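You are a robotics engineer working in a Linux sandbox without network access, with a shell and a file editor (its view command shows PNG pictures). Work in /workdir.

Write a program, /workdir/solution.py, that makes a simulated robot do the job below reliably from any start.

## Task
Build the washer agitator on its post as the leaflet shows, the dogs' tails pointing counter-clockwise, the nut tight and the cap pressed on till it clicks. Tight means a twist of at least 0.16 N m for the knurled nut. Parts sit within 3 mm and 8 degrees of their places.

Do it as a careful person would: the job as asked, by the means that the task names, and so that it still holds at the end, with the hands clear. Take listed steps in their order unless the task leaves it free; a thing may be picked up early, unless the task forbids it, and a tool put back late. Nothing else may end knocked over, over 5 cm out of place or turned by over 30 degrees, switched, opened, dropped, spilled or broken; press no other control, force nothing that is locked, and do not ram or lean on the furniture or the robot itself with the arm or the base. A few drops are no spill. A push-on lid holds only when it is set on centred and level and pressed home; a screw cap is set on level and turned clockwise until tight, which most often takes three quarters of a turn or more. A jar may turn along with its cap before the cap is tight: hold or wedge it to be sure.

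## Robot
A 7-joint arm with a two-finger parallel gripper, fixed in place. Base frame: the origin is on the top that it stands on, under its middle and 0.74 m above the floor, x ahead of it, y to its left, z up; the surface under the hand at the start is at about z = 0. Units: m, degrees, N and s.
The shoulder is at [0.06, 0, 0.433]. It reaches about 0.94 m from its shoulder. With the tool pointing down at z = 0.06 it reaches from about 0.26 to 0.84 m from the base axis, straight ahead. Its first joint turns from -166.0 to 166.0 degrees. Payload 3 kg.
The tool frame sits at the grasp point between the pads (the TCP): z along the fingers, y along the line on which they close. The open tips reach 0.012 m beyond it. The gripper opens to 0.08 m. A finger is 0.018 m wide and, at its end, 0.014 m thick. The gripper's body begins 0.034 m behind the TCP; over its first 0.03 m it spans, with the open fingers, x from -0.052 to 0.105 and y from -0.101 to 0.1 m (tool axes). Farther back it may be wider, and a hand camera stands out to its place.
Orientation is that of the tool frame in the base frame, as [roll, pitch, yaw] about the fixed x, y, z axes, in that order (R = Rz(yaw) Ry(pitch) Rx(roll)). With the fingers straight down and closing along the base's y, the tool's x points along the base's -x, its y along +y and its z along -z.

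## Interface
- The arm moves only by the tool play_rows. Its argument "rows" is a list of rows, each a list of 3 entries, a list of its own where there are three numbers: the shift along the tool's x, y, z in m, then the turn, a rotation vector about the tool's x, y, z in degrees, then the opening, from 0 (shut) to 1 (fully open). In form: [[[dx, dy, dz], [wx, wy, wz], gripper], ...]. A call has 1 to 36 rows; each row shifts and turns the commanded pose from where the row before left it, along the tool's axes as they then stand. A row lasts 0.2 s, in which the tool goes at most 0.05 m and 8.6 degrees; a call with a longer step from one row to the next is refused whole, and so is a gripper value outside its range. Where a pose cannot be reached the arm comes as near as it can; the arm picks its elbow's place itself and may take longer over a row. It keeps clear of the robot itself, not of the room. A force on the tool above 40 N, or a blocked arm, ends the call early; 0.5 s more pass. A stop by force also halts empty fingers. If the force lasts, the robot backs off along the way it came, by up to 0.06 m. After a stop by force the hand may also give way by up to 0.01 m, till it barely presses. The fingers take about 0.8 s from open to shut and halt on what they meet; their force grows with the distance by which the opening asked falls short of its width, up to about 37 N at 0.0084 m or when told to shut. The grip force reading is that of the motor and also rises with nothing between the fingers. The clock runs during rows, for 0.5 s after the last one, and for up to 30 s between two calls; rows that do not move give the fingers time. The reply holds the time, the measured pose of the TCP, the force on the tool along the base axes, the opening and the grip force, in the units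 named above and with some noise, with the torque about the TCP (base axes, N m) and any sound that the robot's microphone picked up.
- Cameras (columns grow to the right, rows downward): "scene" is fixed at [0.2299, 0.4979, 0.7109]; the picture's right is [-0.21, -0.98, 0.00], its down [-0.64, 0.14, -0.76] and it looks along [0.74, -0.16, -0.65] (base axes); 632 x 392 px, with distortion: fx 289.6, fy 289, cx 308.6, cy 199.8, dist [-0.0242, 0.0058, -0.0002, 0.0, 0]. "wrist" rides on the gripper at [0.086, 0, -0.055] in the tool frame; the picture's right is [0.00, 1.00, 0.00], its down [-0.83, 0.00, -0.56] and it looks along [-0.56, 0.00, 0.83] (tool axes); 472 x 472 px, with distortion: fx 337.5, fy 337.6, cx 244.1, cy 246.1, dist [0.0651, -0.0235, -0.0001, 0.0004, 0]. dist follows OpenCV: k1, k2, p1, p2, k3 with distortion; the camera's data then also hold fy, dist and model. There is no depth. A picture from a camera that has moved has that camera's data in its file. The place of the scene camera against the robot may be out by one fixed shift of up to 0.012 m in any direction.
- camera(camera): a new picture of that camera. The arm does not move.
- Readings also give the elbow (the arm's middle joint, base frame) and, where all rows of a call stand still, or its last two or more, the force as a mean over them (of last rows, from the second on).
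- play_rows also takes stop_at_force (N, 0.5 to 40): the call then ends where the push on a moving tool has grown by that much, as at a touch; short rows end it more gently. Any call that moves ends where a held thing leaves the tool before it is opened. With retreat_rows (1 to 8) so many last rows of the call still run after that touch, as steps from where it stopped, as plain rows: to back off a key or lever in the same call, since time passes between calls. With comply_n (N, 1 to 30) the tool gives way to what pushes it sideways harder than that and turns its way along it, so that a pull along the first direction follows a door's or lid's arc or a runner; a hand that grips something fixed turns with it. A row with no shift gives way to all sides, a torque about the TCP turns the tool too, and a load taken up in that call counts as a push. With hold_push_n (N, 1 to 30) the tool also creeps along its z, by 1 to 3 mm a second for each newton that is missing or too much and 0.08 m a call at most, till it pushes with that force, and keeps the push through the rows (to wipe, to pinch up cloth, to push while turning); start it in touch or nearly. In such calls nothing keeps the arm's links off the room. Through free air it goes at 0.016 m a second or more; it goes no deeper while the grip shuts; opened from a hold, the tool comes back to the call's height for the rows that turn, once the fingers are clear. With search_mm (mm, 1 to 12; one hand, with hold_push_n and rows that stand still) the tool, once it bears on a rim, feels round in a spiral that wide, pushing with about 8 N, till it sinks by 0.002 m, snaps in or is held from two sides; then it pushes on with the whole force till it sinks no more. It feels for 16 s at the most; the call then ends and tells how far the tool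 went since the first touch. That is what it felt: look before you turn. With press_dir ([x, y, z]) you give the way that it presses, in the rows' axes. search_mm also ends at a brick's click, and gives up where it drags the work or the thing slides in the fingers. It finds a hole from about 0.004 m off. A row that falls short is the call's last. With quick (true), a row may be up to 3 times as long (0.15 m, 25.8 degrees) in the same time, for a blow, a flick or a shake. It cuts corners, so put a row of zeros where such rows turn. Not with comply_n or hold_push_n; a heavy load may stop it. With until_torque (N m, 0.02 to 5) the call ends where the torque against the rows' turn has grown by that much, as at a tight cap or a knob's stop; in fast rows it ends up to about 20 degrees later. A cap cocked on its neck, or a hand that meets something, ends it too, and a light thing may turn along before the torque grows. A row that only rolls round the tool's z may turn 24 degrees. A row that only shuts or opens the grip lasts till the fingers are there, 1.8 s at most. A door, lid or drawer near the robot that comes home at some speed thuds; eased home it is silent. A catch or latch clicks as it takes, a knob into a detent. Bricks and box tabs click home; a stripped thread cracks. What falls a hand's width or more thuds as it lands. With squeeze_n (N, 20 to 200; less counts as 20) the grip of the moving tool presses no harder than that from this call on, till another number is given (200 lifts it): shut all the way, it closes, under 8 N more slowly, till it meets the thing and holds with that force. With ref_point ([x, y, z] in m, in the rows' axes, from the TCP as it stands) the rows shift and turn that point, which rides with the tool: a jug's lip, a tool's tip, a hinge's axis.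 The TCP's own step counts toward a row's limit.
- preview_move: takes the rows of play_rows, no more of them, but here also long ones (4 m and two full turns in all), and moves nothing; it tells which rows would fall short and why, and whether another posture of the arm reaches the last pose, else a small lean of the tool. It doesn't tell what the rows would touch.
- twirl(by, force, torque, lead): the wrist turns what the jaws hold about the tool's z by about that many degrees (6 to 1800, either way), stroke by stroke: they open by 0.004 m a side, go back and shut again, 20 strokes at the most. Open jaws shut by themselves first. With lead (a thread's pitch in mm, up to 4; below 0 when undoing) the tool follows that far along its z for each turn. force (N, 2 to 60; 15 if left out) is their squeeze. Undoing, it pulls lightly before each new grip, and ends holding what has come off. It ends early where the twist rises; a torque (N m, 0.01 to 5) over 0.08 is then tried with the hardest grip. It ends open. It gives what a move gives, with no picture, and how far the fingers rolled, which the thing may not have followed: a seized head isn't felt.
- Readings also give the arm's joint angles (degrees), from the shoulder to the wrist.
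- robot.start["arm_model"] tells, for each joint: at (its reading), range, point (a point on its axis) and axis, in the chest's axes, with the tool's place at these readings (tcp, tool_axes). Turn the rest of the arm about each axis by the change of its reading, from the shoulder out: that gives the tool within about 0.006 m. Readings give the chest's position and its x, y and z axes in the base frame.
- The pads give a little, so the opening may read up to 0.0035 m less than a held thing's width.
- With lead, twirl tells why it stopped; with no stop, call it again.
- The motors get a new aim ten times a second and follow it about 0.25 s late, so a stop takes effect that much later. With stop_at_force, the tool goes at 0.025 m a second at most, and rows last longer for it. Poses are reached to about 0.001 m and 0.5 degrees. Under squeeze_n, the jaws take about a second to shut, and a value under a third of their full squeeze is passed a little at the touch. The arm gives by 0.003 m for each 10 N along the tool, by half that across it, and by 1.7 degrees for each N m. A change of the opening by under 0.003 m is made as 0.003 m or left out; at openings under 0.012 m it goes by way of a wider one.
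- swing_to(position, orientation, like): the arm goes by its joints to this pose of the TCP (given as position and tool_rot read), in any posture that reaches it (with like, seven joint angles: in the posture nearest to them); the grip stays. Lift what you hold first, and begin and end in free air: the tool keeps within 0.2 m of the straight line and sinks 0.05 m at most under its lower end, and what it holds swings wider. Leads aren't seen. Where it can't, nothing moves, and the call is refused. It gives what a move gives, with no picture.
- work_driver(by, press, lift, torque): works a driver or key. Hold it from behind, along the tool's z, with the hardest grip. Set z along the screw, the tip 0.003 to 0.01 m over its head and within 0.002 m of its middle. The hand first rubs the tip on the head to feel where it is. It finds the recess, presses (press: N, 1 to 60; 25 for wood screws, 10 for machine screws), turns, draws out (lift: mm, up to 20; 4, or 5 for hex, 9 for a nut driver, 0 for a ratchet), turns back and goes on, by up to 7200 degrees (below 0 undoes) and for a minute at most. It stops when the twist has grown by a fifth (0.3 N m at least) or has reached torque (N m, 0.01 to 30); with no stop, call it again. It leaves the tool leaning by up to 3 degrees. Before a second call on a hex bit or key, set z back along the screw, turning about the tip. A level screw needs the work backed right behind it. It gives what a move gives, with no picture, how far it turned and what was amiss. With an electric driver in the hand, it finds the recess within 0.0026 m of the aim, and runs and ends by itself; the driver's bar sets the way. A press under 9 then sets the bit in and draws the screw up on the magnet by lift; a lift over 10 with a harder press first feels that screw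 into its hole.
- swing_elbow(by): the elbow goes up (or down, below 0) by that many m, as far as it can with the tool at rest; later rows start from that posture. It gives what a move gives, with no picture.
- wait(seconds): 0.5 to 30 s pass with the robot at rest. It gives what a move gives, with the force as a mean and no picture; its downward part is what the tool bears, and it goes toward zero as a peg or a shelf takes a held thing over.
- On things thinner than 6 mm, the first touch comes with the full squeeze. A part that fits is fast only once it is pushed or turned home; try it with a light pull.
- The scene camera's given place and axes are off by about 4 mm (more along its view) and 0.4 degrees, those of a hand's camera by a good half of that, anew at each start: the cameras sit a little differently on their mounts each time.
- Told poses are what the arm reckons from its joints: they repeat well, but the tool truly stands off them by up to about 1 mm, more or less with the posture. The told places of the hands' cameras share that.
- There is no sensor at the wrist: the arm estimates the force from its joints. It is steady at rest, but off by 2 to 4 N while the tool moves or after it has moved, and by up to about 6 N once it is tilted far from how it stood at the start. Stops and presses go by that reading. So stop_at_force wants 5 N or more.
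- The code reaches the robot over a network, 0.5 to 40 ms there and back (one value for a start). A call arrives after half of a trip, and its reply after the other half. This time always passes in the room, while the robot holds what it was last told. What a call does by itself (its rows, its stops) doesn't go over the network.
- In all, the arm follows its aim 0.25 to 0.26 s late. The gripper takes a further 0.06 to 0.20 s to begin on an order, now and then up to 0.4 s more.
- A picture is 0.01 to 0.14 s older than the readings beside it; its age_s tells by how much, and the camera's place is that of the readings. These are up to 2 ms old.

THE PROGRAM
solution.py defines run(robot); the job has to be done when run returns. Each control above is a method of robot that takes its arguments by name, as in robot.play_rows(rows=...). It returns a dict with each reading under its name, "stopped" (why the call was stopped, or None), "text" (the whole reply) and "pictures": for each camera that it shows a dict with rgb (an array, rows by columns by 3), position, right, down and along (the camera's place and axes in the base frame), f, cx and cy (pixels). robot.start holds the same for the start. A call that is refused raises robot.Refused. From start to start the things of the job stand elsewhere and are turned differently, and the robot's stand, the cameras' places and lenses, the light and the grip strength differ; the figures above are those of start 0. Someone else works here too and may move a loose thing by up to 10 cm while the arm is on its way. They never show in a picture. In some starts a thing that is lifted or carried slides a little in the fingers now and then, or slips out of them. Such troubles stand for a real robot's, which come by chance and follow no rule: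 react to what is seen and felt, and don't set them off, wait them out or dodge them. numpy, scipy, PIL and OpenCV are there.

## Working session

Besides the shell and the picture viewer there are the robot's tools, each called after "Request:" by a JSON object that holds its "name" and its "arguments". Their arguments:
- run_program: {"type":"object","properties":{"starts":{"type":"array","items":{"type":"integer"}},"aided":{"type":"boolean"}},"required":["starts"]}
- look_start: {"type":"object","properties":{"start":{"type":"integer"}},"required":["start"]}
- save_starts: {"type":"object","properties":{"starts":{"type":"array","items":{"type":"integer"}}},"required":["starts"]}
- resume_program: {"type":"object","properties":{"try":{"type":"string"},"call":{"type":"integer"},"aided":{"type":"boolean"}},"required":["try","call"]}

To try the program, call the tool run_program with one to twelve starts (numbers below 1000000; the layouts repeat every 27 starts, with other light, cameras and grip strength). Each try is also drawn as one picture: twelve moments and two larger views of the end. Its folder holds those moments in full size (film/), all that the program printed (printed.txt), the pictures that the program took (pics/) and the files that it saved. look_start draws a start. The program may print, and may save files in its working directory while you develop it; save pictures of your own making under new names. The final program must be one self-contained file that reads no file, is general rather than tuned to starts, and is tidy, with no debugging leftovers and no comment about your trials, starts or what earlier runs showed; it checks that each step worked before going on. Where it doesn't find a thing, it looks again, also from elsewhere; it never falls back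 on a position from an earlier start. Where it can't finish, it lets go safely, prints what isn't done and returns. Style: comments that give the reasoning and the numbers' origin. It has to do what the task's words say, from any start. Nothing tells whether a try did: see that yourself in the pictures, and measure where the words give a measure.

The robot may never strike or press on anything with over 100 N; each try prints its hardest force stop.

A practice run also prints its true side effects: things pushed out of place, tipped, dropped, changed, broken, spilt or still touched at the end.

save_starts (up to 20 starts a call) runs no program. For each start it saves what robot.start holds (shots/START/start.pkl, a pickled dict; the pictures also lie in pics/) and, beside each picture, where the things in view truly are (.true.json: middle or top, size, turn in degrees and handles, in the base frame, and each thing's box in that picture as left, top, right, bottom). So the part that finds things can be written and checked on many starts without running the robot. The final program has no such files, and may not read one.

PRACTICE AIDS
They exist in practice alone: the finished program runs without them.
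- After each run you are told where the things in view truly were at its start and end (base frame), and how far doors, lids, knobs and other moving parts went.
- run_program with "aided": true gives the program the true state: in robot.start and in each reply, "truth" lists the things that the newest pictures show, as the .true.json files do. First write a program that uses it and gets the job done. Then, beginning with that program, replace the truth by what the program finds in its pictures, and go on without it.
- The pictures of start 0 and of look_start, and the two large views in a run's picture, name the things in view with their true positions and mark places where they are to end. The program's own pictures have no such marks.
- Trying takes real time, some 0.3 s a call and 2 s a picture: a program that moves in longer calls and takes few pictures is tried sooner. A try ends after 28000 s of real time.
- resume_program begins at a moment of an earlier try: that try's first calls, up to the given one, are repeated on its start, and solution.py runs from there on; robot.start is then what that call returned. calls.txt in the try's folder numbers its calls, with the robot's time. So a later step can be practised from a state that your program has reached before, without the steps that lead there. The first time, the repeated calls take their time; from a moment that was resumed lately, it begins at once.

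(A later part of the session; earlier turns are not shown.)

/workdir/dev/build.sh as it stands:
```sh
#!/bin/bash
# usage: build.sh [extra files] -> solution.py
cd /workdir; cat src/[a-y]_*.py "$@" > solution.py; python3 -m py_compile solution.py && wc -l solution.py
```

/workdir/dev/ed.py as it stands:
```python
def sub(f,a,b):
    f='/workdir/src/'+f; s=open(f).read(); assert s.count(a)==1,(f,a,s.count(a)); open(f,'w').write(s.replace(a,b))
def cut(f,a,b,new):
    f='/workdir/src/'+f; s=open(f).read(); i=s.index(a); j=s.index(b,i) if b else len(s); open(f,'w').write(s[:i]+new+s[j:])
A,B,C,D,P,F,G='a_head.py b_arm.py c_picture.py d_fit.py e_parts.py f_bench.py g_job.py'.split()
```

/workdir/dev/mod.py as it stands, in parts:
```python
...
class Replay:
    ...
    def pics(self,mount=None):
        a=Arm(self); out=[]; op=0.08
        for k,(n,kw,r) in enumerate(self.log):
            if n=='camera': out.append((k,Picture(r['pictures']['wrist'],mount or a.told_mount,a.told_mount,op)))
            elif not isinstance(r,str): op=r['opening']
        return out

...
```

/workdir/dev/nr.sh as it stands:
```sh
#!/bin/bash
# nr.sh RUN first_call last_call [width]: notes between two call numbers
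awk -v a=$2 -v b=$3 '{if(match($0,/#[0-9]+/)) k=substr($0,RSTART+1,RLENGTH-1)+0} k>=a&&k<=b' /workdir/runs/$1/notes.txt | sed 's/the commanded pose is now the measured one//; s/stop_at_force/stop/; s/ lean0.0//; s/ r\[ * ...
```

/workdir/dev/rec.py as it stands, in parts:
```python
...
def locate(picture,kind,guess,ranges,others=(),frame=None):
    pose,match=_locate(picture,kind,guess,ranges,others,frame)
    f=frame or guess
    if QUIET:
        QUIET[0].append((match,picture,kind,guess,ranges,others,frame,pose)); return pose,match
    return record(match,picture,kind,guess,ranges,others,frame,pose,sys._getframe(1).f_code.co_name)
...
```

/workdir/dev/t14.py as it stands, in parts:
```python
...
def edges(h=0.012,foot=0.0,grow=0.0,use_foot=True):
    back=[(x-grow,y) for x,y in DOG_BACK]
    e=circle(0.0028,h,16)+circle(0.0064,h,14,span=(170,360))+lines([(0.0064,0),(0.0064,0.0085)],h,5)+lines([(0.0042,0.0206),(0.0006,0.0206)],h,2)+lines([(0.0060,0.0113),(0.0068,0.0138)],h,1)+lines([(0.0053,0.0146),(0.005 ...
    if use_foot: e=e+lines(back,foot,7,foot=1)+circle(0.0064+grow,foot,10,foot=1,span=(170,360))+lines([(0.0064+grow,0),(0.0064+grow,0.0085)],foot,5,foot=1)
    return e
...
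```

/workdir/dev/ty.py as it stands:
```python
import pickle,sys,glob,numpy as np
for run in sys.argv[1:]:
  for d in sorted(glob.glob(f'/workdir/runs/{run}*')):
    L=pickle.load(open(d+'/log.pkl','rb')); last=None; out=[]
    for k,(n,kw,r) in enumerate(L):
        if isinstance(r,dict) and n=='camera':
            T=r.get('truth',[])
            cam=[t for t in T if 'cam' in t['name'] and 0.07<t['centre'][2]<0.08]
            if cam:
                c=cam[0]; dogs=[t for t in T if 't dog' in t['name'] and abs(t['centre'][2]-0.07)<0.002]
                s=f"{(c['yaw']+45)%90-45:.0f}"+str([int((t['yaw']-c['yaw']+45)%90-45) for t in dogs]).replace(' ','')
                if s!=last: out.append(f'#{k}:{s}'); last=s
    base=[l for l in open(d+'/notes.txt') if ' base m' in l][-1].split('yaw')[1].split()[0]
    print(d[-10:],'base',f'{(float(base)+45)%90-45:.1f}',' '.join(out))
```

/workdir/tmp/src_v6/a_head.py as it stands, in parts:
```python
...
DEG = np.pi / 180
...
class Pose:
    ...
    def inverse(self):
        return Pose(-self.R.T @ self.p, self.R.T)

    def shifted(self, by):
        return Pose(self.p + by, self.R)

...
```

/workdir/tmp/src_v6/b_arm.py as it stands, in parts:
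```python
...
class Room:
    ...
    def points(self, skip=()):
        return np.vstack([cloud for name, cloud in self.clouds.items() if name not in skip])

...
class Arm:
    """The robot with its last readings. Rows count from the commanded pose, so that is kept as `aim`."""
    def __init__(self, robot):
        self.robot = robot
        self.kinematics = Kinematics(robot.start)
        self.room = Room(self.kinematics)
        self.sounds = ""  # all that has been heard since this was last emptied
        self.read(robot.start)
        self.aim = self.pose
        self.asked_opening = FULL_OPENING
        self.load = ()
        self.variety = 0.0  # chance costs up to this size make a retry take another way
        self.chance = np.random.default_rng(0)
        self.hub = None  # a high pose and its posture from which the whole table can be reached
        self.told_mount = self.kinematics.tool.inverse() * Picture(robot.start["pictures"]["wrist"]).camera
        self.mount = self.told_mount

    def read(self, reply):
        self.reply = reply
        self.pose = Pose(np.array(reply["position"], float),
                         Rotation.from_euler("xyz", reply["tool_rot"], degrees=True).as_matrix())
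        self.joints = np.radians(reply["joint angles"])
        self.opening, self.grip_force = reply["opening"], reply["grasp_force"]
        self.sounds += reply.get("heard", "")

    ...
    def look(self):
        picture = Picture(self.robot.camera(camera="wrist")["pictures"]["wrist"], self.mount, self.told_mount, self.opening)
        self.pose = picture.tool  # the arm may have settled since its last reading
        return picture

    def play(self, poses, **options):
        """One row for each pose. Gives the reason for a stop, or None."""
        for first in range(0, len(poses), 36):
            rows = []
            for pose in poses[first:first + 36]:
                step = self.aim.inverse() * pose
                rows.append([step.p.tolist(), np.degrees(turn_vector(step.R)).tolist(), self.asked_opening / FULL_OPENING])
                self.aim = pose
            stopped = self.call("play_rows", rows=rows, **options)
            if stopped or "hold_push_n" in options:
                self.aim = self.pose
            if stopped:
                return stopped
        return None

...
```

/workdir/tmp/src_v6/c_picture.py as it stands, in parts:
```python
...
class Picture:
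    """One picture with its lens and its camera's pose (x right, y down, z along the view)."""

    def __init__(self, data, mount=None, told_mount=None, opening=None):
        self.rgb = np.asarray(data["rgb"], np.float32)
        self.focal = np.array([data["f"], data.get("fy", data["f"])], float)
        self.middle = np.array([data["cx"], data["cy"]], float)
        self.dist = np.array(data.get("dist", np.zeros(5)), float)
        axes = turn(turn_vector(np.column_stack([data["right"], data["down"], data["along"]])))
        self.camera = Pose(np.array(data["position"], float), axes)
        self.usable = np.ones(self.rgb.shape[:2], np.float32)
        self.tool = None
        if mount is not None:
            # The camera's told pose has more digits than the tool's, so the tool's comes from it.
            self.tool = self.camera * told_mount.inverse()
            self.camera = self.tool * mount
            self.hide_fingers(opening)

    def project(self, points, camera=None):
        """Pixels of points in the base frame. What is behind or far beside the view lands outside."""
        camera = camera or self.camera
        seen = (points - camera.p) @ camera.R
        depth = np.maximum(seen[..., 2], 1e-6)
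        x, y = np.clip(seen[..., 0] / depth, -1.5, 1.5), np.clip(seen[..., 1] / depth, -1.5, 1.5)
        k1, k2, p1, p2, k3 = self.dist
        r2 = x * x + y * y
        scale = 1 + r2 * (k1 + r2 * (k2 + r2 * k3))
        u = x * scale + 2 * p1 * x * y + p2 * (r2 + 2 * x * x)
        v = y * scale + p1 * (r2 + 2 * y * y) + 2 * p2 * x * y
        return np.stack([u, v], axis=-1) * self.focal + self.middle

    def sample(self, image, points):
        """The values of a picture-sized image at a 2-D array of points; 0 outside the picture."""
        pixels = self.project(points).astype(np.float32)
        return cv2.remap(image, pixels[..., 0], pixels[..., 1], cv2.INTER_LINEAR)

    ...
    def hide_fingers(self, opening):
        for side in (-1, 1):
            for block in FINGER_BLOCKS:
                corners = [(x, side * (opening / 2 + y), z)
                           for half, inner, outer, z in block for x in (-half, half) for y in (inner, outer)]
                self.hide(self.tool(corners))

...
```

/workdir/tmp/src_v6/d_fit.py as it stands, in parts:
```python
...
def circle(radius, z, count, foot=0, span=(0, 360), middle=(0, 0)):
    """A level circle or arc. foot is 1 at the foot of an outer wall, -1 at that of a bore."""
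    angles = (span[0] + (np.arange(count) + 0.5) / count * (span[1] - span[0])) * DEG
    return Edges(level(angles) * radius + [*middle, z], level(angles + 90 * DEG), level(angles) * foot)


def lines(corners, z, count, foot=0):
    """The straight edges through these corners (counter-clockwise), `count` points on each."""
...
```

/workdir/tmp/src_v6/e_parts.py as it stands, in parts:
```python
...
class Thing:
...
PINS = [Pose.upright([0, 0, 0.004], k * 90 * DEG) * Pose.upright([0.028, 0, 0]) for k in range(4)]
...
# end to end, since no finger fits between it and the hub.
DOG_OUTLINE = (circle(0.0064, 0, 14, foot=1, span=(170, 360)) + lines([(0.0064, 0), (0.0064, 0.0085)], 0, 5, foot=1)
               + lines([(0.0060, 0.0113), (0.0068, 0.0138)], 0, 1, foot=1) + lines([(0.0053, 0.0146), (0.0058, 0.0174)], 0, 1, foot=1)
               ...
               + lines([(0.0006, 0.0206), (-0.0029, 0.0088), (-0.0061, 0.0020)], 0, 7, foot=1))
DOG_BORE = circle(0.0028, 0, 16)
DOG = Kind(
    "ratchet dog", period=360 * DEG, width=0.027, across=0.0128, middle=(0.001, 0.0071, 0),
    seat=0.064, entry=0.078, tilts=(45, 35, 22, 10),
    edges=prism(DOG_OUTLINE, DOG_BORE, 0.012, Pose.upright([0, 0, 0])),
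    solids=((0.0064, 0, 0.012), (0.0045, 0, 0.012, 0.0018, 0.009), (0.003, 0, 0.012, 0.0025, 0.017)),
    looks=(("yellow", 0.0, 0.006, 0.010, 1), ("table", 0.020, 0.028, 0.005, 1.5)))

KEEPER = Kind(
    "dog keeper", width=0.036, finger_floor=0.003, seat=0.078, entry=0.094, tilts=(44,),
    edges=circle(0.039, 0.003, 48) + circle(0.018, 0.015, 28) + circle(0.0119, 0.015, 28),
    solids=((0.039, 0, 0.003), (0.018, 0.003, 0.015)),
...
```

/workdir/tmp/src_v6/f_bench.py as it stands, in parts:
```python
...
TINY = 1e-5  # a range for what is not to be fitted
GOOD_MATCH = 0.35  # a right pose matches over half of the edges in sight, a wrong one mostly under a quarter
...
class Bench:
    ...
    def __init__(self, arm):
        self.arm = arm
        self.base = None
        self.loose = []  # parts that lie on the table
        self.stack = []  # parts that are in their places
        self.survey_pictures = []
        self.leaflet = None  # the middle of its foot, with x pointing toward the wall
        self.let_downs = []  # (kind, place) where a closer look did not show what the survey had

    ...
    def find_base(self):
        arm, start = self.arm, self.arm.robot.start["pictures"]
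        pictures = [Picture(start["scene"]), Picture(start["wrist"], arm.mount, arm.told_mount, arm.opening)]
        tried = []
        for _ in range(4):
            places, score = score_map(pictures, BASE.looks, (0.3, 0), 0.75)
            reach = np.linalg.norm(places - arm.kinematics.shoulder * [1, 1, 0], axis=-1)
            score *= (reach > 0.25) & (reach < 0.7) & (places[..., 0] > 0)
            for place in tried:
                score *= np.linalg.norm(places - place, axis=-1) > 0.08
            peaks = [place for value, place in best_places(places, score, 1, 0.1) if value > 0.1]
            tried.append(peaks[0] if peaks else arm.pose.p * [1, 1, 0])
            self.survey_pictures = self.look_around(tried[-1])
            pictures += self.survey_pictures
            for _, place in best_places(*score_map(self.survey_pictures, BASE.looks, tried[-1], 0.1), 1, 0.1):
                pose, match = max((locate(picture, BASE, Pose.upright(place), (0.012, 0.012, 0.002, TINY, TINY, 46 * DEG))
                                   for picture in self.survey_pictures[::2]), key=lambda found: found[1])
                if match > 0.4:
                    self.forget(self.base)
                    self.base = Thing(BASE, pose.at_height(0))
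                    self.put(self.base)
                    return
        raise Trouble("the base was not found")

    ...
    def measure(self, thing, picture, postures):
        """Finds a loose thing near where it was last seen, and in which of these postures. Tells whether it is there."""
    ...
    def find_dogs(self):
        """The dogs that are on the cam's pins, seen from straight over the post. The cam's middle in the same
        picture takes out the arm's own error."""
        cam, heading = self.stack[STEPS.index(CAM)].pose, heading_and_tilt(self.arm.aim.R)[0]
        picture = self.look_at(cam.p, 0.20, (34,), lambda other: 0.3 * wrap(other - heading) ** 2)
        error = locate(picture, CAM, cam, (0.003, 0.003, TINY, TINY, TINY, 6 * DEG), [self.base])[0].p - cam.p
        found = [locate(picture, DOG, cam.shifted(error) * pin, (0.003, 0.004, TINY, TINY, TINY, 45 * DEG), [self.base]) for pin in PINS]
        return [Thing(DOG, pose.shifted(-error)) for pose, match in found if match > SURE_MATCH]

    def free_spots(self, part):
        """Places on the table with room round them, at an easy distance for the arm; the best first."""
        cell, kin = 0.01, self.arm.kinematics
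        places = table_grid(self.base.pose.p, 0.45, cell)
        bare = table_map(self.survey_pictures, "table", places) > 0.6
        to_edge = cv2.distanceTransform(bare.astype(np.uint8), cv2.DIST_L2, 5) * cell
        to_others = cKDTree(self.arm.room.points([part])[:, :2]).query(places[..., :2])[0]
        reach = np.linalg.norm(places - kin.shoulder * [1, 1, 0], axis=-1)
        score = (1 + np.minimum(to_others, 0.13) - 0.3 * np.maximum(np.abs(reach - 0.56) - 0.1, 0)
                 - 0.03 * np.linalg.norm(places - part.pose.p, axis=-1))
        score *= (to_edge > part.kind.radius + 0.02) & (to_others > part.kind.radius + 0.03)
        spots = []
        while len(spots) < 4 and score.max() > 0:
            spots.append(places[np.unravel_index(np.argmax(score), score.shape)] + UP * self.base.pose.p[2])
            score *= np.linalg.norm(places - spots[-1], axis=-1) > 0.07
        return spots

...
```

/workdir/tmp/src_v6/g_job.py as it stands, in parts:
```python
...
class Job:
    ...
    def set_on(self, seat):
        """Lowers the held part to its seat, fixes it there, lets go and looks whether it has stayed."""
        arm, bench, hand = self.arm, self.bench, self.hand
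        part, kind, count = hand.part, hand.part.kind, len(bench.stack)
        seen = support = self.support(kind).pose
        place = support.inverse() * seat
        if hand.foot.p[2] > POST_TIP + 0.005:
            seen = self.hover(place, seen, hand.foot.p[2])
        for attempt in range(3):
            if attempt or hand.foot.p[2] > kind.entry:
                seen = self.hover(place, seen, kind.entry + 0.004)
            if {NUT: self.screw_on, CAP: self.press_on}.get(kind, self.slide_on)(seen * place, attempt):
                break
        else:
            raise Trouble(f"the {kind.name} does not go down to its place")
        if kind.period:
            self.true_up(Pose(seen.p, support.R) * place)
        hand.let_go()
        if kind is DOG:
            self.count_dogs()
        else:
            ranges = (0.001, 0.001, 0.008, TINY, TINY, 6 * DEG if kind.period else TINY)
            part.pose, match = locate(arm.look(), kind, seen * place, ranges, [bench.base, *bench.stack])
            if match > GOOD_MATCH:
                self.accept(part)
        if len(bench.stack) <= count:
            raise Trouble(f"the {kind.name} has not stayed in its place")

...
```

```bash
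cd /workdir/dev; cat > e40.py <<'E'
from ed import *
sub(C,'''    """One picture with its lens and its camera's pose (x right, y down, z along the view)."""

    def __init__(self, data, mount=None, told_mount=None, opening=None):''','''    """One picture with its lens and its camera's pose (x right, y down, z along the view). The hand
    camera's told pose lies up to 1 mm off what the tool's reading gives, so it is taken from the arm."""

    def __init__(self, data, arm=None):''')
cut(C,'''        self.tool = None
        if mount''','''    def project(''','''        if arm:
            self.tool, self.camera = arm.pose, arm.pose * arm.mount
            self.hide_fingers(arm.opening)

''')
sub(B,'''        self.told_mount = self.kinematics.tool.inverse() * Picture(robot.start["pictures"]["wrist"]).camera
        self.mount = self.told_mount
''','''        self.mount = self.pose.inverse() * Picture(robot.start["pictures"]["wrist"]).camera
''')
cut(B,'''        picture = Picture(self.robot.camera(''','''    def play(''','''        return Picture(self.robot.camera(camera="wrist")["pictures"]["wrist"], self)

''')
sub(F,'''        self.survey_pictures = []
''','''        start = arm.robot.start["pictures"]
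        self.survey_pictures = [Picture(start["scene"]), Picture(start["wrist"], arm)]
''')
sub(F,'''        arm, start = self.arm, self.arm.robot.start["pictures"]
        pictures = [Picture(start["scene"]), Picture(start["wrist"], arm.mount, arm.told_mount, arm.opening)]
        tried = []
''','''        arm, pictures, tried = self.arm, list(self.survey_pictures), []
''')
cut(F,'''        found = [locate(picture, DOG, cam.shifted(error)''','''    def free_spots''','''        dogs = []
        for pin in PINS:
            pose, match = locate(picture, DOG_TOP, cam.shifted(error) * pin, (0.003, 0.004, TINY, TINY, TINY, 45 * DEG), [self.base])
            # A bare pin and its arrow match in part, but round it red is 0.6 of blue, and on a dog twice as much as blue.
            red, _, blue = picture.sample(picture.rgb, pose(DOG_HEAD)[None])[0].mean(axis=0)
            if match > GOOD_MATCH and red > 1.2 * blue:
                dogs.append(Thing(DOG, pose.shifted(-error)))
        return dogs

''')
cut(P,'''DOG_OUTLINE = (''','''DOG_BORE''','''DOG_OUTLINE = (circle(0.0064, 0, 14, foot=1, span=(170, 360)) + lines([(0.0064, 0), (0.0063, 0.0086)], 0, 5, foot=1)
               + lines([(0.0058, 0.0114), (0.0066, 0.0139)], 0, 1, foot=1) + lines([(0.0051, 0.0147), (0.0055, 0.0175)], 0, 1, foot=1)
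               + lines([(0.0039, 0.0207), (0.0003, 0.0206)], 0, 2, foot=1)
               + lines([(0.0003, 0.0206), (-0.0030, 0.0088), (-0.0061, 0.0020)], 0, 7, foot=1))
''')
sub(P,'''("table", 0.020, 0.028, 0.005, 1.5)))
''','''("table", 0.020, 0.028, 0.005, 1.5)))
# On the cam, a dog's foot is easily mixed up with the arrow and the shade beside it.
DOG_TOP = replace(DOG, edges=DOG.edges[DOG.edges.points[:, 2] > 0.006])
DOG_HEAD = circle(0.0046, 0.012, 8, span=(160, 380)).points
''')
sub(G,"ranges = (0.001, 0.001, 0.008, TINY, TINY, 6 * DEG if kind.period else TINY)","ranges = (0.002, 0.002, 0.008, TINY, TINY, 6 * DEG if kind.period else TINY)")
E
python3 e40.py; grep -n "told_mount\|twist=" ../src/*.py mod.py rec.py; dev=1; cd ..; dev/nr.sh 027_start6 60 100 | cut -c1-200
```

```text
../src/g_job.py:136:        if not self.measure(shift=0.0025, twist=50 * DEG if askew else 8 * DEG) and not askew:
../src/g_job.py:143:    def measure(self, picture=None, shift=0.0004, twist=4 * DEG):
mod.py:42:            if n=='camera': out.append((k,Picture(r['pictures']['wrist'],mount or a.told_mount,a.told_mount,op)))
 L18 #60 et cam m0.92 p[624.6 -277.4 41.5] yaw41.7 d[0.1 0.6 1.2]
  #61 swing 0  t84.8 p[626.4 -275.3 219.9] F[-2.6, 1.7, -2.4] o22.0 g31.8 [-16, 50, -1, 76, -28, 89, -35] 
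  #62 swing 0  t86.6 p[438.0 -326.7 219.8] F[0.9, 0.9, -1.7] o22.0 g31.9 [-45, 34, 0, 102, 10, 87, 11] 
  #63 swing 0  t87.4 p[438.3 -326.8 193.8] F[-1.7, 0.2, 0.6] o22.0 g31.7 [-45, 37, 0, 101, 11, 84, 10] 
set_on 
  #64 play_ 4 {'stop': 8} t88.7 p[438.1 -326.7 194.1] F[-1.6, 0.2, 0.8] o22.0 g31.9  
 L19 #65 et cam m0.75 p[437.4 -327.1 161.0] yaw-45.0 lean0.5 d[-0.3 0.0 -0.7] r[0.  0.3 0.1]
 L20 #65 base m0.89 p[437.0 -325.5 -0.1] yaw44.9 d[-0.0 -0.1 0.0]
  #66 play_ 3  t89.9 p[438.1 -326.8 193.9] F[-1.2, -0.2, 0.3] o22.0 g32.1  
  #67 play_ 18 {'stop': 8} t94.0 p[438.0 -326.2 123.4] F[-1.0, -0.2, 0.4] o22.0 g32.1  
 L21 #68 et cam m0.83 p[437.5 -326.1 90.0] yaw-45.0 lean0.3 d[0.1 -0.0 -0.3] r[-0.1 -0.3 -0. ]
 L22 #68 base m0.95 p[437.2 -325.4 0.4] yaw44.9 d[0.2 -0.1 0.5]
  #69 play_ 3  t95.2 p[437.9 -326.1 123.4] F[-0.9, -0.2, -0.2] o22.0 g31.8  
  #70 play_ 9 {'stop': 6} t97.8 p[438.8 -326.1 94.0] F[-1.7, -0.3, 1.1] o22.0 g31.8  stopped in row 9: TOUCH
 L23 #71 et cam m0.89 p[437.9 -326.4 60.6] yaw-45.0 lean0.1 d[0.0 0.0 0.1] r[-0.  -0.1 -0. ]
true_up 
  #72 play_ 1  t98.7 p[438.8 -326.0 93.9] F[-1.4, -0.4, 0.7] o31.8 g0.0  
  #73 play_ 8  t100.8 p[462.0 -368.0 144.4] F[-1.4, -0.4, -0.3] o31.8 g0.1  
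  #74 play_ 1  t102.1 p[462.0 -368.0 144.4] F[-1.5, -0.2, -0.3] o80.1 g0.0  
 L24 #75 et cam m0.87 p[438.0 -326.0 59.9] yaw-45.2 d[1.0 0.2 -0.4] r[-0.   0.  -0.1]
install ratchet dog  
inspect ratchet dog
  #76 swing 0  t103.5 p[548.7 -245.1 172.2] F[-2.1, 0.1, 0.1] o80.1 g0.1 [-27, 41, 0, 97, 2, 77, 2] 
 L25 #77 et dog m1.00 p[515.9 -228.1 -0.1] yaw-137.6 d[-1.5 3.8 0.0] r[-0.  -0.  -2.6] postures 1.00 0.66 0.64 0.85
  #78 swing 0  t107.3 p[524.4 -230.6 76.0] F[-0.2, 1.5, 0.0] o80.1 g0.1 [-21, 37, -4, 129, 12, 14, 100] 
 L26 #79 et dog m1.00 p[515.9 -227.8 -0.1] yaw-138.0 d[-0.2 4.3 0.0] r[-0. -0. -3.] postures 1.00 0.52 0.54 0.87
pick ratchet dog 
  grip cost 1.6 heading 42 tilt 10
  #80 play_ 1  t111.6 p[524.4 -230.6 75.9] F[-0.1, 1.5, 0.0] o45.1 g0.1  
  #81 swing 0  t113.1 p[509.2 -243.6 84.1] F[-0.8, 1.5, 0.0] o45.1 g0.1 [-25, 36, -1, 130, 42, 15, 72] 
 L27 #82 et dog m1.00 p[516.0 -227.8 -0.1] yaw-138.5 d[-0.1 0.0 -0.0] r[-0.  -0.  -0.6]
  #83 play_ 6  t114.8 p[513.3 -239.3 49.5] F[-0.5, 0.2, 0.8] o45.1 g0.0  
  #84 play_ 9 {'stop': 8} t117.2 p[517.5 -235.9 15.5] F[-0.9, 1.1, 1.2] o45.1 g0.0  
 L28 #85 et dog m0.97 p[515.7 -228.0 -0.1] yaw-138.0 d[0.3 -0.1 0.0] r[0.  0.  0.6]
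  #86 play_ 1  t118.3 p[517.5 -235.9 15.5] F[-0.9, 1.1, 1.2] o25.5 g32.1  
  #87 play_ 7  t120.2 p[512.4 -240.3 66.6] F[-0.4, 0.6, 0.8] o25.5 g32.0  
 L29 #88 et dog m0.84 p[510.7 -232.4 50.8] yaw-138.7 lean1.0 d[0.2 -0.2 -0.1] r[-0.  -1.  -0.8]
  #89 swing 0  t121.8 p[512.3 -240.6 180.0] F[-0.5, 0.3, 0.2] o25.5 g31.8 [-26, 20, -2, 136, 27, 23, 86] 
  #90 swing 0  t123.1 p[418.8 -354.4 179.8] F[0.1, 0.9, 1.1] o25.5 g32.0 [-44, 20, -1, 135, 21, 26, 71] 
  #91 swing 0  t123.8 p[419.6 -354.1 178.5] F[0.5, 0.7, 0.4] o25.5 g32.0 [-44, 20, -1, 135, 21, 26, 71] 
set_on 
  #92 play_ 4 {'stop': 8} t125.2 p[419.5 -354.0 178.4] F[0.5, 0.6, 0.5] o25.5 g31.6  
 L30 #93 et dog m0.83 p[416.8 -346.5 162.5] yaw-135.2 lean0.8 d[-0.2 -0.0 -0.1] r[-0.   0.6 -0.1]
 L31 #93 et cam m0.91 p[437.8 -325.5 59.8] yaw-45.0 d[0.6 0.6 -0.1]
  #94 play_ 3  t126.3 p[420.2 -354.4 178.2] F[-0.5, 1.0, -0.2] o25.5 g31.4  
  #95 play_ 20 {'stop': 8} t130.8 p[420.0 -354.6 97.4] F[-0.2, 0.2, 1.0] o25.5 g31.4  
 L32 #96 et dog m0.75 p[417.7 -346.9 81.7] yaw-134.6 lean1.0 d[0.2 0.0 0.1] r[ 0.  -1.   0.6]
 L33 #96 et cam m0.82 p[438.0 -325.5 60.2] yaw-45.0 d[0.7 0.7 0.3] r[-0.   0.   0.1]
  #97 play_ 3  t132.1 p[420.2 -354.4 97.5] F[0.4, -0.2, 2.1] o25.5 g32.2  
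  #98 play_ 5 {'stop': 6} t133.2 p[420.0 -354.1 91.0] F[-0.7, 1.6, -0.8] o25.5 g32.2  stopped in row 3: TOUCH
  #99 play_ 4 {'hold_push_n': 10, 'search_mm': 2.5} t140.8 p[419.7 -352.5 79.3] F[-3.4, -0.1, 0.7] o25.5 g31.7  the tool went since the first touch: [-0.0009, 0
 L34 #100 et dog m0.36 p[417.7 -344.9 63.2] yaw-137.0 lean0.2 d[0.1 -0.0 -0.2] r[-0.  -0.4 -0.2]
 L35 #100 et dog m0.00 p[417.6 -345.0 54.4] yaw-136.8 lean0.4 d[0.0 0.0 0.0]
true_up 
```

```bash
cd /workdir/dev; python3 - <<'E'
from ed import *
sub(G,"def measure(self, picture=None, shift=0.0004, twist=4 * DEG):","def measure(self, picture=None, shift=0.0004, twist=2 * DEG):")
s=open('mod.py').read()
s=s.replace("""            if n=='camera': out.append((k,Picture(r['pictures']['wrist'],mount or a.told_mount,a.told_mount,op)))
            elif not isinstance(r,str): op=r['opening']""","""            if n=='camera': out.append((k,Picture(r['pictures']['wrist'],a)))
            elif not isinstance(r,str): a.read(r)""").replace("a=Arm(self); out=[]; op=0.08","a=Arm(self); out=[]; a.mount=mount or a.mount")
open('mod.py','w').write(s)
E
cd ..; dev/build.sh dev/rec.py
```

```text
1827 solution.py
```

Request:
{"name": "run_program", "arguments": {"starts": [9,10,11,14], "aided": true}}

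```text
start 9: the program ran to its end; ended at 626 s after 352 calls; force stops 0; side effects: none; picture: runs/028_start9/film.png
truly, at the start (base frame, m): bearing ring middle [0.534, 0.205, 0.005], turned -126.0 degrees; ratchet cam middle [0.801, 0.076, 0.017], turned -113.0 degrees; ratchet dog middle [0.767, 0.198, 0.006], turned 138.0 degrees; ratchet dog middle [0.892, -0.056, 0.006], turned 51.0 degrees; ratchet dog middle [0.816, -0.045, 0.006], turned -55.0 degrees; ratchet dog middle [0.848, 0.18, 0.006], turned -9.0 degrees; dog keeper middle [0.686, 0.144, 0.008], turned -106.0 degrees; spiral auger middle [0.354, 0.058, 0.041], turned -32.0 degrees; knurled nut middle [0.436, -0.088, 0.01], turned -77.0 degrees; agitator cap middle [0.364, 0.198, 0.016], turned 86.0 degrees; leaflet middle [0.571, -0.28, 0.133], turned 179.0 degrees
truly, at the end (base frame, m): spiral auger middle [0.536, 0.035, 0.091], turned -47.0 degrees; agitator cap middle [0.54, 0.031, 0.141], turned 41.0 degrees; leaflet middle [0.571, -0.28, 0.133], turned 179.0 degrees
The agitator is built.
calls 353 real 422 cpu 51

start 10: the program ran to its end; ended at 626 s after 348 calls; force stops 0; side effects: none; picture: runs/028_start10/film.png
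truly, at the start (base frame, m): bearing ring middle [0.436, -0.444, 0.005], turned 121.0 degrees; ratchet cam middle [0.501, -0.107, 0.017], turned 50.0 degrees; ratchet dog middle [0.681, -0.425, 0.006], turned -15.0 degrees; ratchet dog middle [0.638, -0.27, 0.006], turned 31.0 degrees; ratchet dog middle [0.504, -0.397, 0.006], turned -147.0 degrees; ratchet dog middle [0.709, -0.326, 0.006], turned -171.0 degrees; dog keeper middle [0.573, -0.523, 0.008], turned -62.0 degrees; spiral auger middle [0.349, -0.075, 0.041], turned -117.0 degrees; knurled nut middle [0.259, 0.026, 0.01], turned 57.0 degrees; agitator cap middle [0.305, -0.352, 0.016], turned -99.0 degrees
truly, at the end (base frame, m): spiral auger middle [0.442, -0.251, 0.091], turned -133.0 degrees; agitator cap middle [0.438, -0.255, 0.141], turned -99.0 degrees; leaflet middle [0.158, -0.46, 0.133], turned 137.0 degrees
Fitting the bearing ring: the bearing ring is not where it was.
The agitator is built.
calls 349 real 428 cpu 48

start 11: the program ran to its end; ended at 557 s after 303 calls; force stops 0; side effects: none; picture: runs/028_start11/film.png
truly, at the start (base frame, m): bearing ring middle [0.801, 0.208, 0.005], turned -174.0 degrees; ratchet cam middle [0.812, 0.087, 0.017], turned 10.0 degrees; ratchet dog middle [0.732, 0.289, 0.006], turned -131.0 degrees; ratchet dog middle [0.7, 0.147, 0.006], turned -180.0 degrees; ratchet dog middle [0.562, 0.268, 0.006], turned 45.0 degrees; ratchet dog middle [0.664, 0.283, 0.006], turned 96.0 degrees; dog keeper middle [0.587, 0.004, 0.008], turned -165.0 degrees; spiral auger middle [0.362, 0.094, 0.041], turned -177.0 degrees; knurled nut middle [0.274, 0.254, 0.01], turned 58.0 degrees; agitator cap middle [0.353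, 0.243, 0.016], turned -93.0 degrees
truly, at the end (base frame, m): spiral auger middle [0.495, 0.129, 0.091], turned 168.0 degrees; agitator cap middle [0.49, 0.13, 0.141], turned -93.0 degrees; leaflet middle [0.5, -0.17, 0.133], turned -178.0 degrees
The agitator is built.
calls 304 real 372 cpu 39

start 14: the program ran to its end; ended at 601 s after 322 calls; force stops 0; side effects: none; picture: runs/028_start14/film.png
truly, at the start (base frame, m): bearing ring middle [0.729, 0.149, 0.005], turned -31.0 degrees; ratchet cam middle [0.341, 0.107, 0.017], turned 71.0 degrees; ratchet dog middle [0.855, 0.055, 0.006], turned 45.0 degrees; ratchet dog middle [0.596, 0.169, 0.006], turned -68.0 degrees; ratchet dog middle [0.768, 0.066, 0.006], turned 174.0 degrees; ratchet dog middle [0.637, -0.048, 0.006], turned -98.0 degrees; dog keeper middle [0.559, -0.129, 0.008], turned 109.0 degrees; spiral auger middle [0.31, -0.079, 0.041], turned -35.0 degrees; knurled nut middle [0.254, 0.203, 0.01], turned -2.0 degrees; agitator cap middle [0.632, 0.069, 0.016], turned -127.0 degrees; leaflet middle [0.388, -0.32, 0.133], turned 175.0 degrees
truly, at the end (base frame, m): spiral auger middle [0.486, 0.032, 0.091], turned -20.0 degrees; agitator cap middle [0.491, 0.03, 0.141], turned -112.0 degrees; leaflet middle [0.388, -0.32, 0.133], turned 175.0 degrees
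The agitator is built.
calls 323 real 404 cpu 42
```

```bash
cd /workdir/dev; python3 ty.py 028; for r in ../runs/028*; do echo $r searches $(grep -c "search_mm': 2.5" $r/notes.txt) ; done; for r in ../runs/027*; do echo $r searches $(grep -c "search_mm': 2.5" $r/notes.txt) ; done; grep -h "search_mm" ../runs/028*/notes.txt | sed 's/.*first touch/ /' | cut -c1-150
```

```text
28_start10 base -44.8 #99:-45[] #125:-45[0] #152:-44[-1,-1] #179:-44[-1,-1,0] #224:-44[0,-1,-1,0] #230:-44[-1,-1,-1,0]
28_start11 base -0.1 #71:0[] #97:0[1] #124:0[0,1] #153:0[0,1,0] #183:-1[1,0,2,0]
28_start14 base -0.2 #72:0[] #98:0[-1] #126:0[0,-1] #153:0[0,0,-1] #158:0[0,-1,-1] #201:0[0,0,0,-1] #213:0[0,0,-1]
028_start9 base 0.4 #71:0[] #115:0[-1] #142:1[-1,-1] #187:1[-1,-1,-1] #234:1[-1,-1,-1,-1] #240:1[-1,-2,-1,-1]
../runs/028_start10 searches 1
../runs/028_start11 searches 2
../runs/028_start14 searches 1
../runs/028_start9 searches 1
../runs/027_start1 searches 5
../runs/027_start4 searches 2
../runs/027_start6 searches 4
../runs/027_start8 searches 5
 : [-0.0014, -0.0003, -0.0011] | heard: snap | stopped in row 4: it sank and bears again, or is held from two sides; the commanded pose is now the mea
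 : [-0.0023, -0.0008, 0.0001] | stopped in row 4: it sank and bears again, or is held from two sides; the commanded pose is now the measured one
 : [0.0001, 0.0, -0.0009] | heard: snap | stopped in row 4: it sank and bears again, or is held from two sides; the commanded pose is now the measured
 : [0.0009, 0.0007, -0.001] | heard: snap | stopped in row 4: it sank and bears again, or is held from two sides; the commanded pose is now the measur
 : [-0.0005, 0.0013, -0.0011] | heard: snap | stopped in row 4: it sank and bears again, or is held from two sides; the commanded pose is now the meas
```

View /workdir/runs/028_start9/film.png

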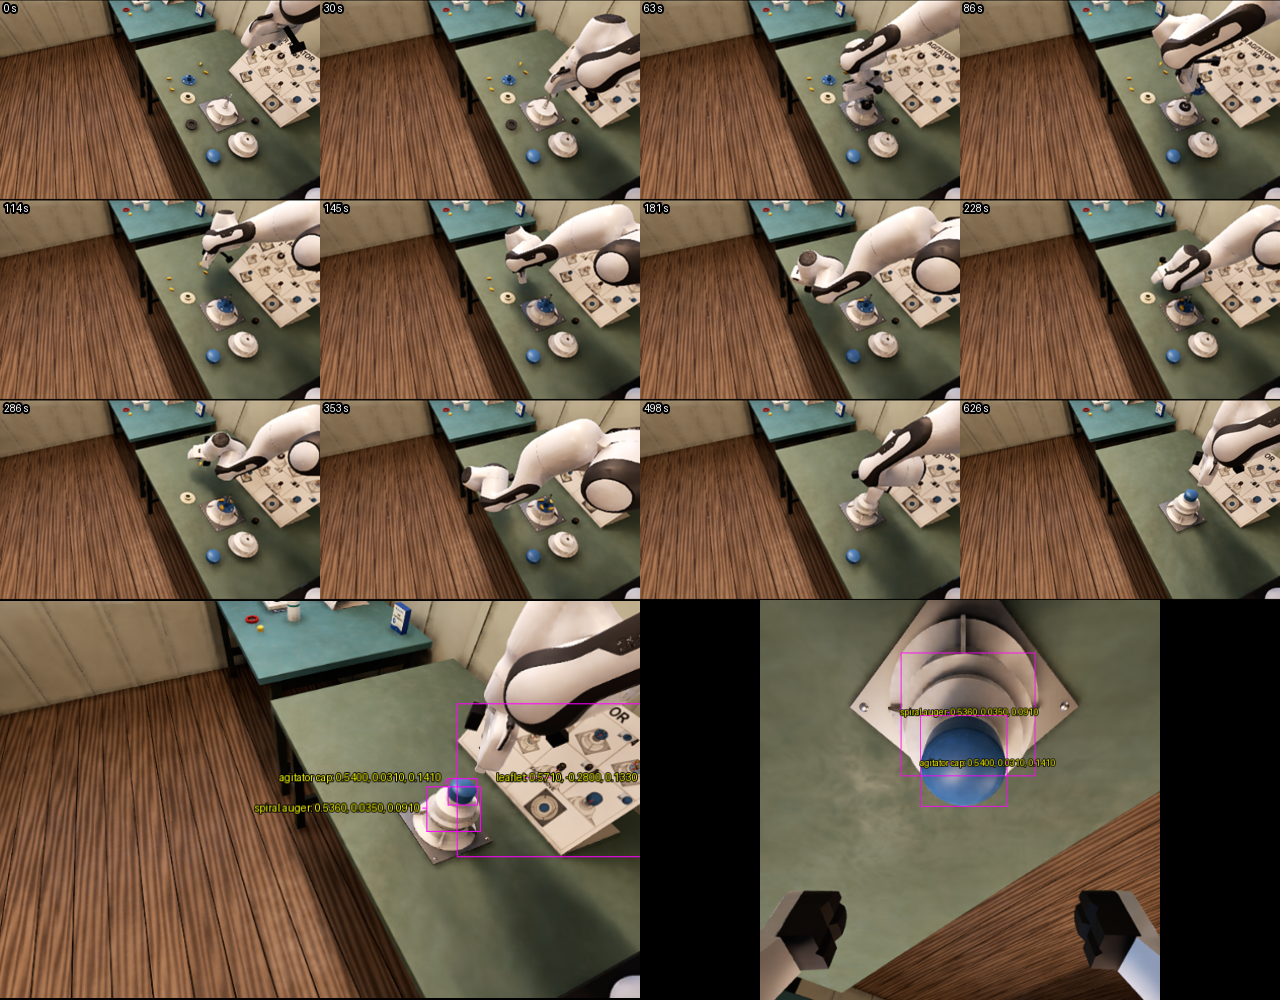

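Request:
{"name": "run_program", "arguments": {"starts": [15,16,17,18,19,20], "aided": true}}

```text
start 15: the program ran to its end; ended at 590 s after 316 calls; force stops 0; side effects: none; picture: runs/029_start15/film.png
truly, at the start (base frame, m): bearing ring middle [0.843, 0.18, 0.005], turned 137.0 degrees; ratchet cam middle [0.593, -0.012, 0.017], turned -87.0 degrees; ratchet dog middle [0.667, 0.347, 0.006], turned 111.0 degrees; ratchet dog middle [0.456, 0.25, 0.006], turned 16.0 degrees; ratchet dog middle [0.684, 0.069, 0.006], turned 50.0 degrees; ratchet dog middle [0.609, 0.297, 0.006], turned 45.0 degrees; dog keeper middle [0.461, -0.028, 0.008], turned 131.0 degrees; spiral auger middle [0.26, 0.074, 0.041], turned -112.0 degrees; knurled nut middle [0.501, 0.311, 0.01], turned -93.0 degrees; agitator cap middle [0.271, 0.222, 0.016], turned -154.0 degrees; leaflet middle [0.561, -0.197, 0.133], turned -179.0 degrees
truly, at the end (base frame, m): spiral auger middle [0.442, 0.134, 0.091], turned -112.0 degrees; agitator cap middle [0.44, 0.129, 0.141], turned 176.0 degrees; leaflet middle [0.561, -0.197, 0.133], turned -179.0 degrees
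The agitator is built.
calls 317 real 382 cpu 44

start 16: the program ran to its end; ended at 570 s after 359 calls; force stops 0; side effects: none; picture: runs/029_start16/film.png
truly, at the start (base frame, m): bearing ring middle [0.598, -0.007, 0.005], turned -37.0 degrees; ratchet cam middle [0.558, -0.114, 0.017], turned 163.0 degrees; ratchet dog middle [0.628, 0.151, 0.006], turned -42.0 degrees; ratchet dog middle [0.715, -0.004, 0.006], turned 55.0 degrees; ratchet dog middle [0.384, -0.092, 0.006], turned -12.0 degrees; ratchet dog middle [0.563, 0.177, 0.006], turned 110.0 degrees; dog keeper middle [0.855, -0.012, 0.008], turned 132.0 degrees; spiral auger middle [0.259, 0.045, 0.041], turned 177.0 degrees; knurled nut middle [0.307, 0.18, 0.01], turned -150.0 degrees; agitator cap middle [0.431, 0.204, 0.016], turned 108.0 degrees
truly, at the end (base frame, m): ratchet cam middle [0.44, 0.031, 0.077], turned -179.0 degrees; ratchet dog middle [0.447, 0.003, 0.07], turned -90.0 degrees; ratchet dog middle [0.715, -0.004, 0.006], turned 55.0 degrees; ratchet dog middle [0.468, 0.038, 0.07], turned 0.0 degrees; ratchet dog middle [0.432, 0.059, 0.07], turned 90.0 degrees; dog keeper middle [0.855, -0.012, 0.008], turned 132.0 degrees; spiral auger middle [0.259, 0.045, 0.041], turned 177.0 degrees; knurled nut middle [0.307, 0.18, 0.01], turned -150.0 degrees; agitator cap middle [0.431, 0.204, 0.016], turned 108.0 degrees
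Fitting the ratchet dog: there is no free place for the ratchet dog.
Fitting the ratchet dog: there is no free place for the ratchet dog.
Fitting the ratchet dog: there is no free place for the ratchet dog.
Fitting the ratchet dog: there is no free place for the ratchet dog.
Fitting the ratchet dog: there is no free place for the ratchet dog.
Fitting the ratchet dog: there is no free place for the ratchet dog.
Fitting the ratchet dog: there is no free place for the ratchet dog.
Fitting the ratchet dog: there is no free place for the ratchet dog.
Stopped: fitting the ratchet dog failed 8 times. Not done: ratchet dog, dog keeper, spiral auger, knurled nut, cap.
calls 360 real 433 cpu 130

start 17: the program ran to its end; ended at 599 s after 332 calls; force stops 0; side effects: none; picture: runs/029_start17/film.png
truly, at the start (base frame, m): bearing ring middle [0.533, 0.312, 0.005], turned 107.0 degrees; ratchet cam middle [0.461, -0.013, 0.017], turned -110.0 degrees; ratchet dog middle [0.694, 0.193, 0.006], turned -7.0 degrees; ratchet dog middle [0.835, 0.187, 0.006], turned 168.0 degrees; ratchet dog middle [0.615, 0.014, 0.006], turned -85.0 degrees; ratchet dog middle [0.616, 0.346, 0.006], turned -106.0 degrees; dog keeper middle [0.81, 0.017, 0.008], turned -126.0 degrees; spiral auger middle [0.271, 0.097, 0.041], turned -159.0 degrees; knurled nut middle [0.344, 0.213, 0.01], turned -84.0 degrees; agitator cap middle [0.306, 0.311, 0.016], turned -154.0 degrees; leaflet middle [0.505, -0.211, 0.133], turned -171.0 degrees
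truly, at the end (base frame, m): spiral auger middle [0.495, 0.13, 0.091], turned -174.0 degrees; agitator cap middle [0.49, 0.129, 0.141], turned 146.0 degrees; leaflet middle [0.505, -0.211, 0.133], turned -171.0 degrees
Fitting the knurled nut: the knurled nut is not where it was.
The agitator is built.
calls 333 real 388 cpu 41

start 18: the program ran to its end; ended at 711 s after 396 calls; force stops 0; side effects: none; picture: runs/029_start18/film.png
truly, at the start (base frame, m): bearing ring middle [0.382, 0.18, 0.005], turned -116.0 degrees; ratchet cam middle [0.852, 0.064, 0.017], turned -16.0 degrees; ratchet dog middle [0.774, -0.078, 0.006], turned -76.0 degrees; ratchet dog middle [0.599, 0.213, 0.006], turned 180.0 degrees; ratchet dog middle [0.496, 0.183, 0.006], turned -135.0 degrees; ratchet dog middle [0.816, 0.194, 0.006], turned -80.0 degrees; dog keeper middle [0.495, -0.124, 0.008], turned 9.0 degrees; spiral auger middle [0.31, -0.11, 0.041], turned 149.0 degrees; knurled nut middle [0.644, 0.185, 0.01], turned -91.0 degrees; agitator cap middle [0.264, 0.059, 0.016], turned 28.0 degrees
truly, at the end (base frame, m): spiral auger middle [0.496, 0.029, 0.091], turned 179.0 degrees; agitator cap middle [0.49, 0.029, 0.141], turned 13.0 degrees
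Fitting the bearing ring: the bearing ring has slid in the fingers.
Fitting the bearing ring: the bearing ring has not stayed in its place.
Fitting the bearing ring: the bearing ring is not where it was.
Fitting the cap: the cap has not stayed in its place.
The agitator is built.
calls 397 real 444 cpu 56

start 19: the program ran to its end; ended at 716 s after 375 calls; force stops 1, the hardest at 40 N; side effects: none; picture: runs/029_start19/film.png
truly, at the start (base frame, m): bearing ring middle [0.619, 0.265, 0.005], turned 176.0 degrees; ratchet cam middle [0.689, 0.113, 0.017], turned 2.0 degrees; ratchet dog middle [0.789, 0.337, 0.006], turned 11.0 degrees; ratchet dog middle [0.703, 0.211, 0.006], turned -34.0 degrees; ratchet dog middle [0.491, -0.026, 0.006], turned 145.0 degrees; ratchet dog middle [0.852, 0.146, 0.006], turned -20.0 degrees; dog keeper middle [0.627, -0.018, 0.008], turned 54.0 degrees; spiral auger middle [0.315, 0.161, 0.041], turned -87.0 degrees; knurled nut middle [0.479, 0.268, 0.01], turned -58.0 degrees; agitator cap middle [0.416, -0.011, 0.016], turned -99.0 degrees
truly, at the end (base frame, m): spiral auger middle [0.491, 0.136, 0.091], turned -102.0 degrees; agitator cap middle [0.49, 0.131, 0.141], turned -98.0 degrees; leaflet middle [0.438, -0.22, 0.133], turned 174.0 degrees
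Fitting the ratchet dog: the ratchet dog has slid in the fingers.
The agitator is built.
calls 376 real 465 cpu 56

start 20: the program ran to its end; ended at 633 s after 344 calls; force stops 0; side effects: none; picture: runs/029_start20/film.png
truly, at the start (base frame, m): bearing ring middle [0.719, 0.097, 0.005], turned 111.0 degrees; ratchet cam middle [0.65, -0.123, 0.017], turned 44.0 degrees; ratchet dog middle [0.595, 0.227, 0.006], turned -117.0 degrees; ratchet dog middle [0.651, -0.001, 0.006], turned 70.0 degrees; ratchet dog middle [0.488, 0.154, 0.006], turned 136.0 degrees; ratchet dog middle [0.87, 0.194, 0.006], turned 134.0 degrees; dog keeper middle [0.834, -0.082, 0.008], turned -68.0 degrees; spiral auger middle [0.349, 0.148, 0.041], turned 33.0 degrees; knurled nut middle [0.58, 0.155, 0.01], turned -8.0 degrees; agitator cap middle [0.47, 0.228, 0.016], turned 88.0 degrees
truly, at the end (base frame, m): spiral auger middle [0.535, 0.03, 0.091], turned 3.0 degrees; agitator cap middle [0.541, 0.03, 0.141], turned 44.0 degrees; leaflet middle [0.501, -0.32, 0.133], turned -173.0 degrees
The agitator is built.
calls 345 real 399 cpu 49
```

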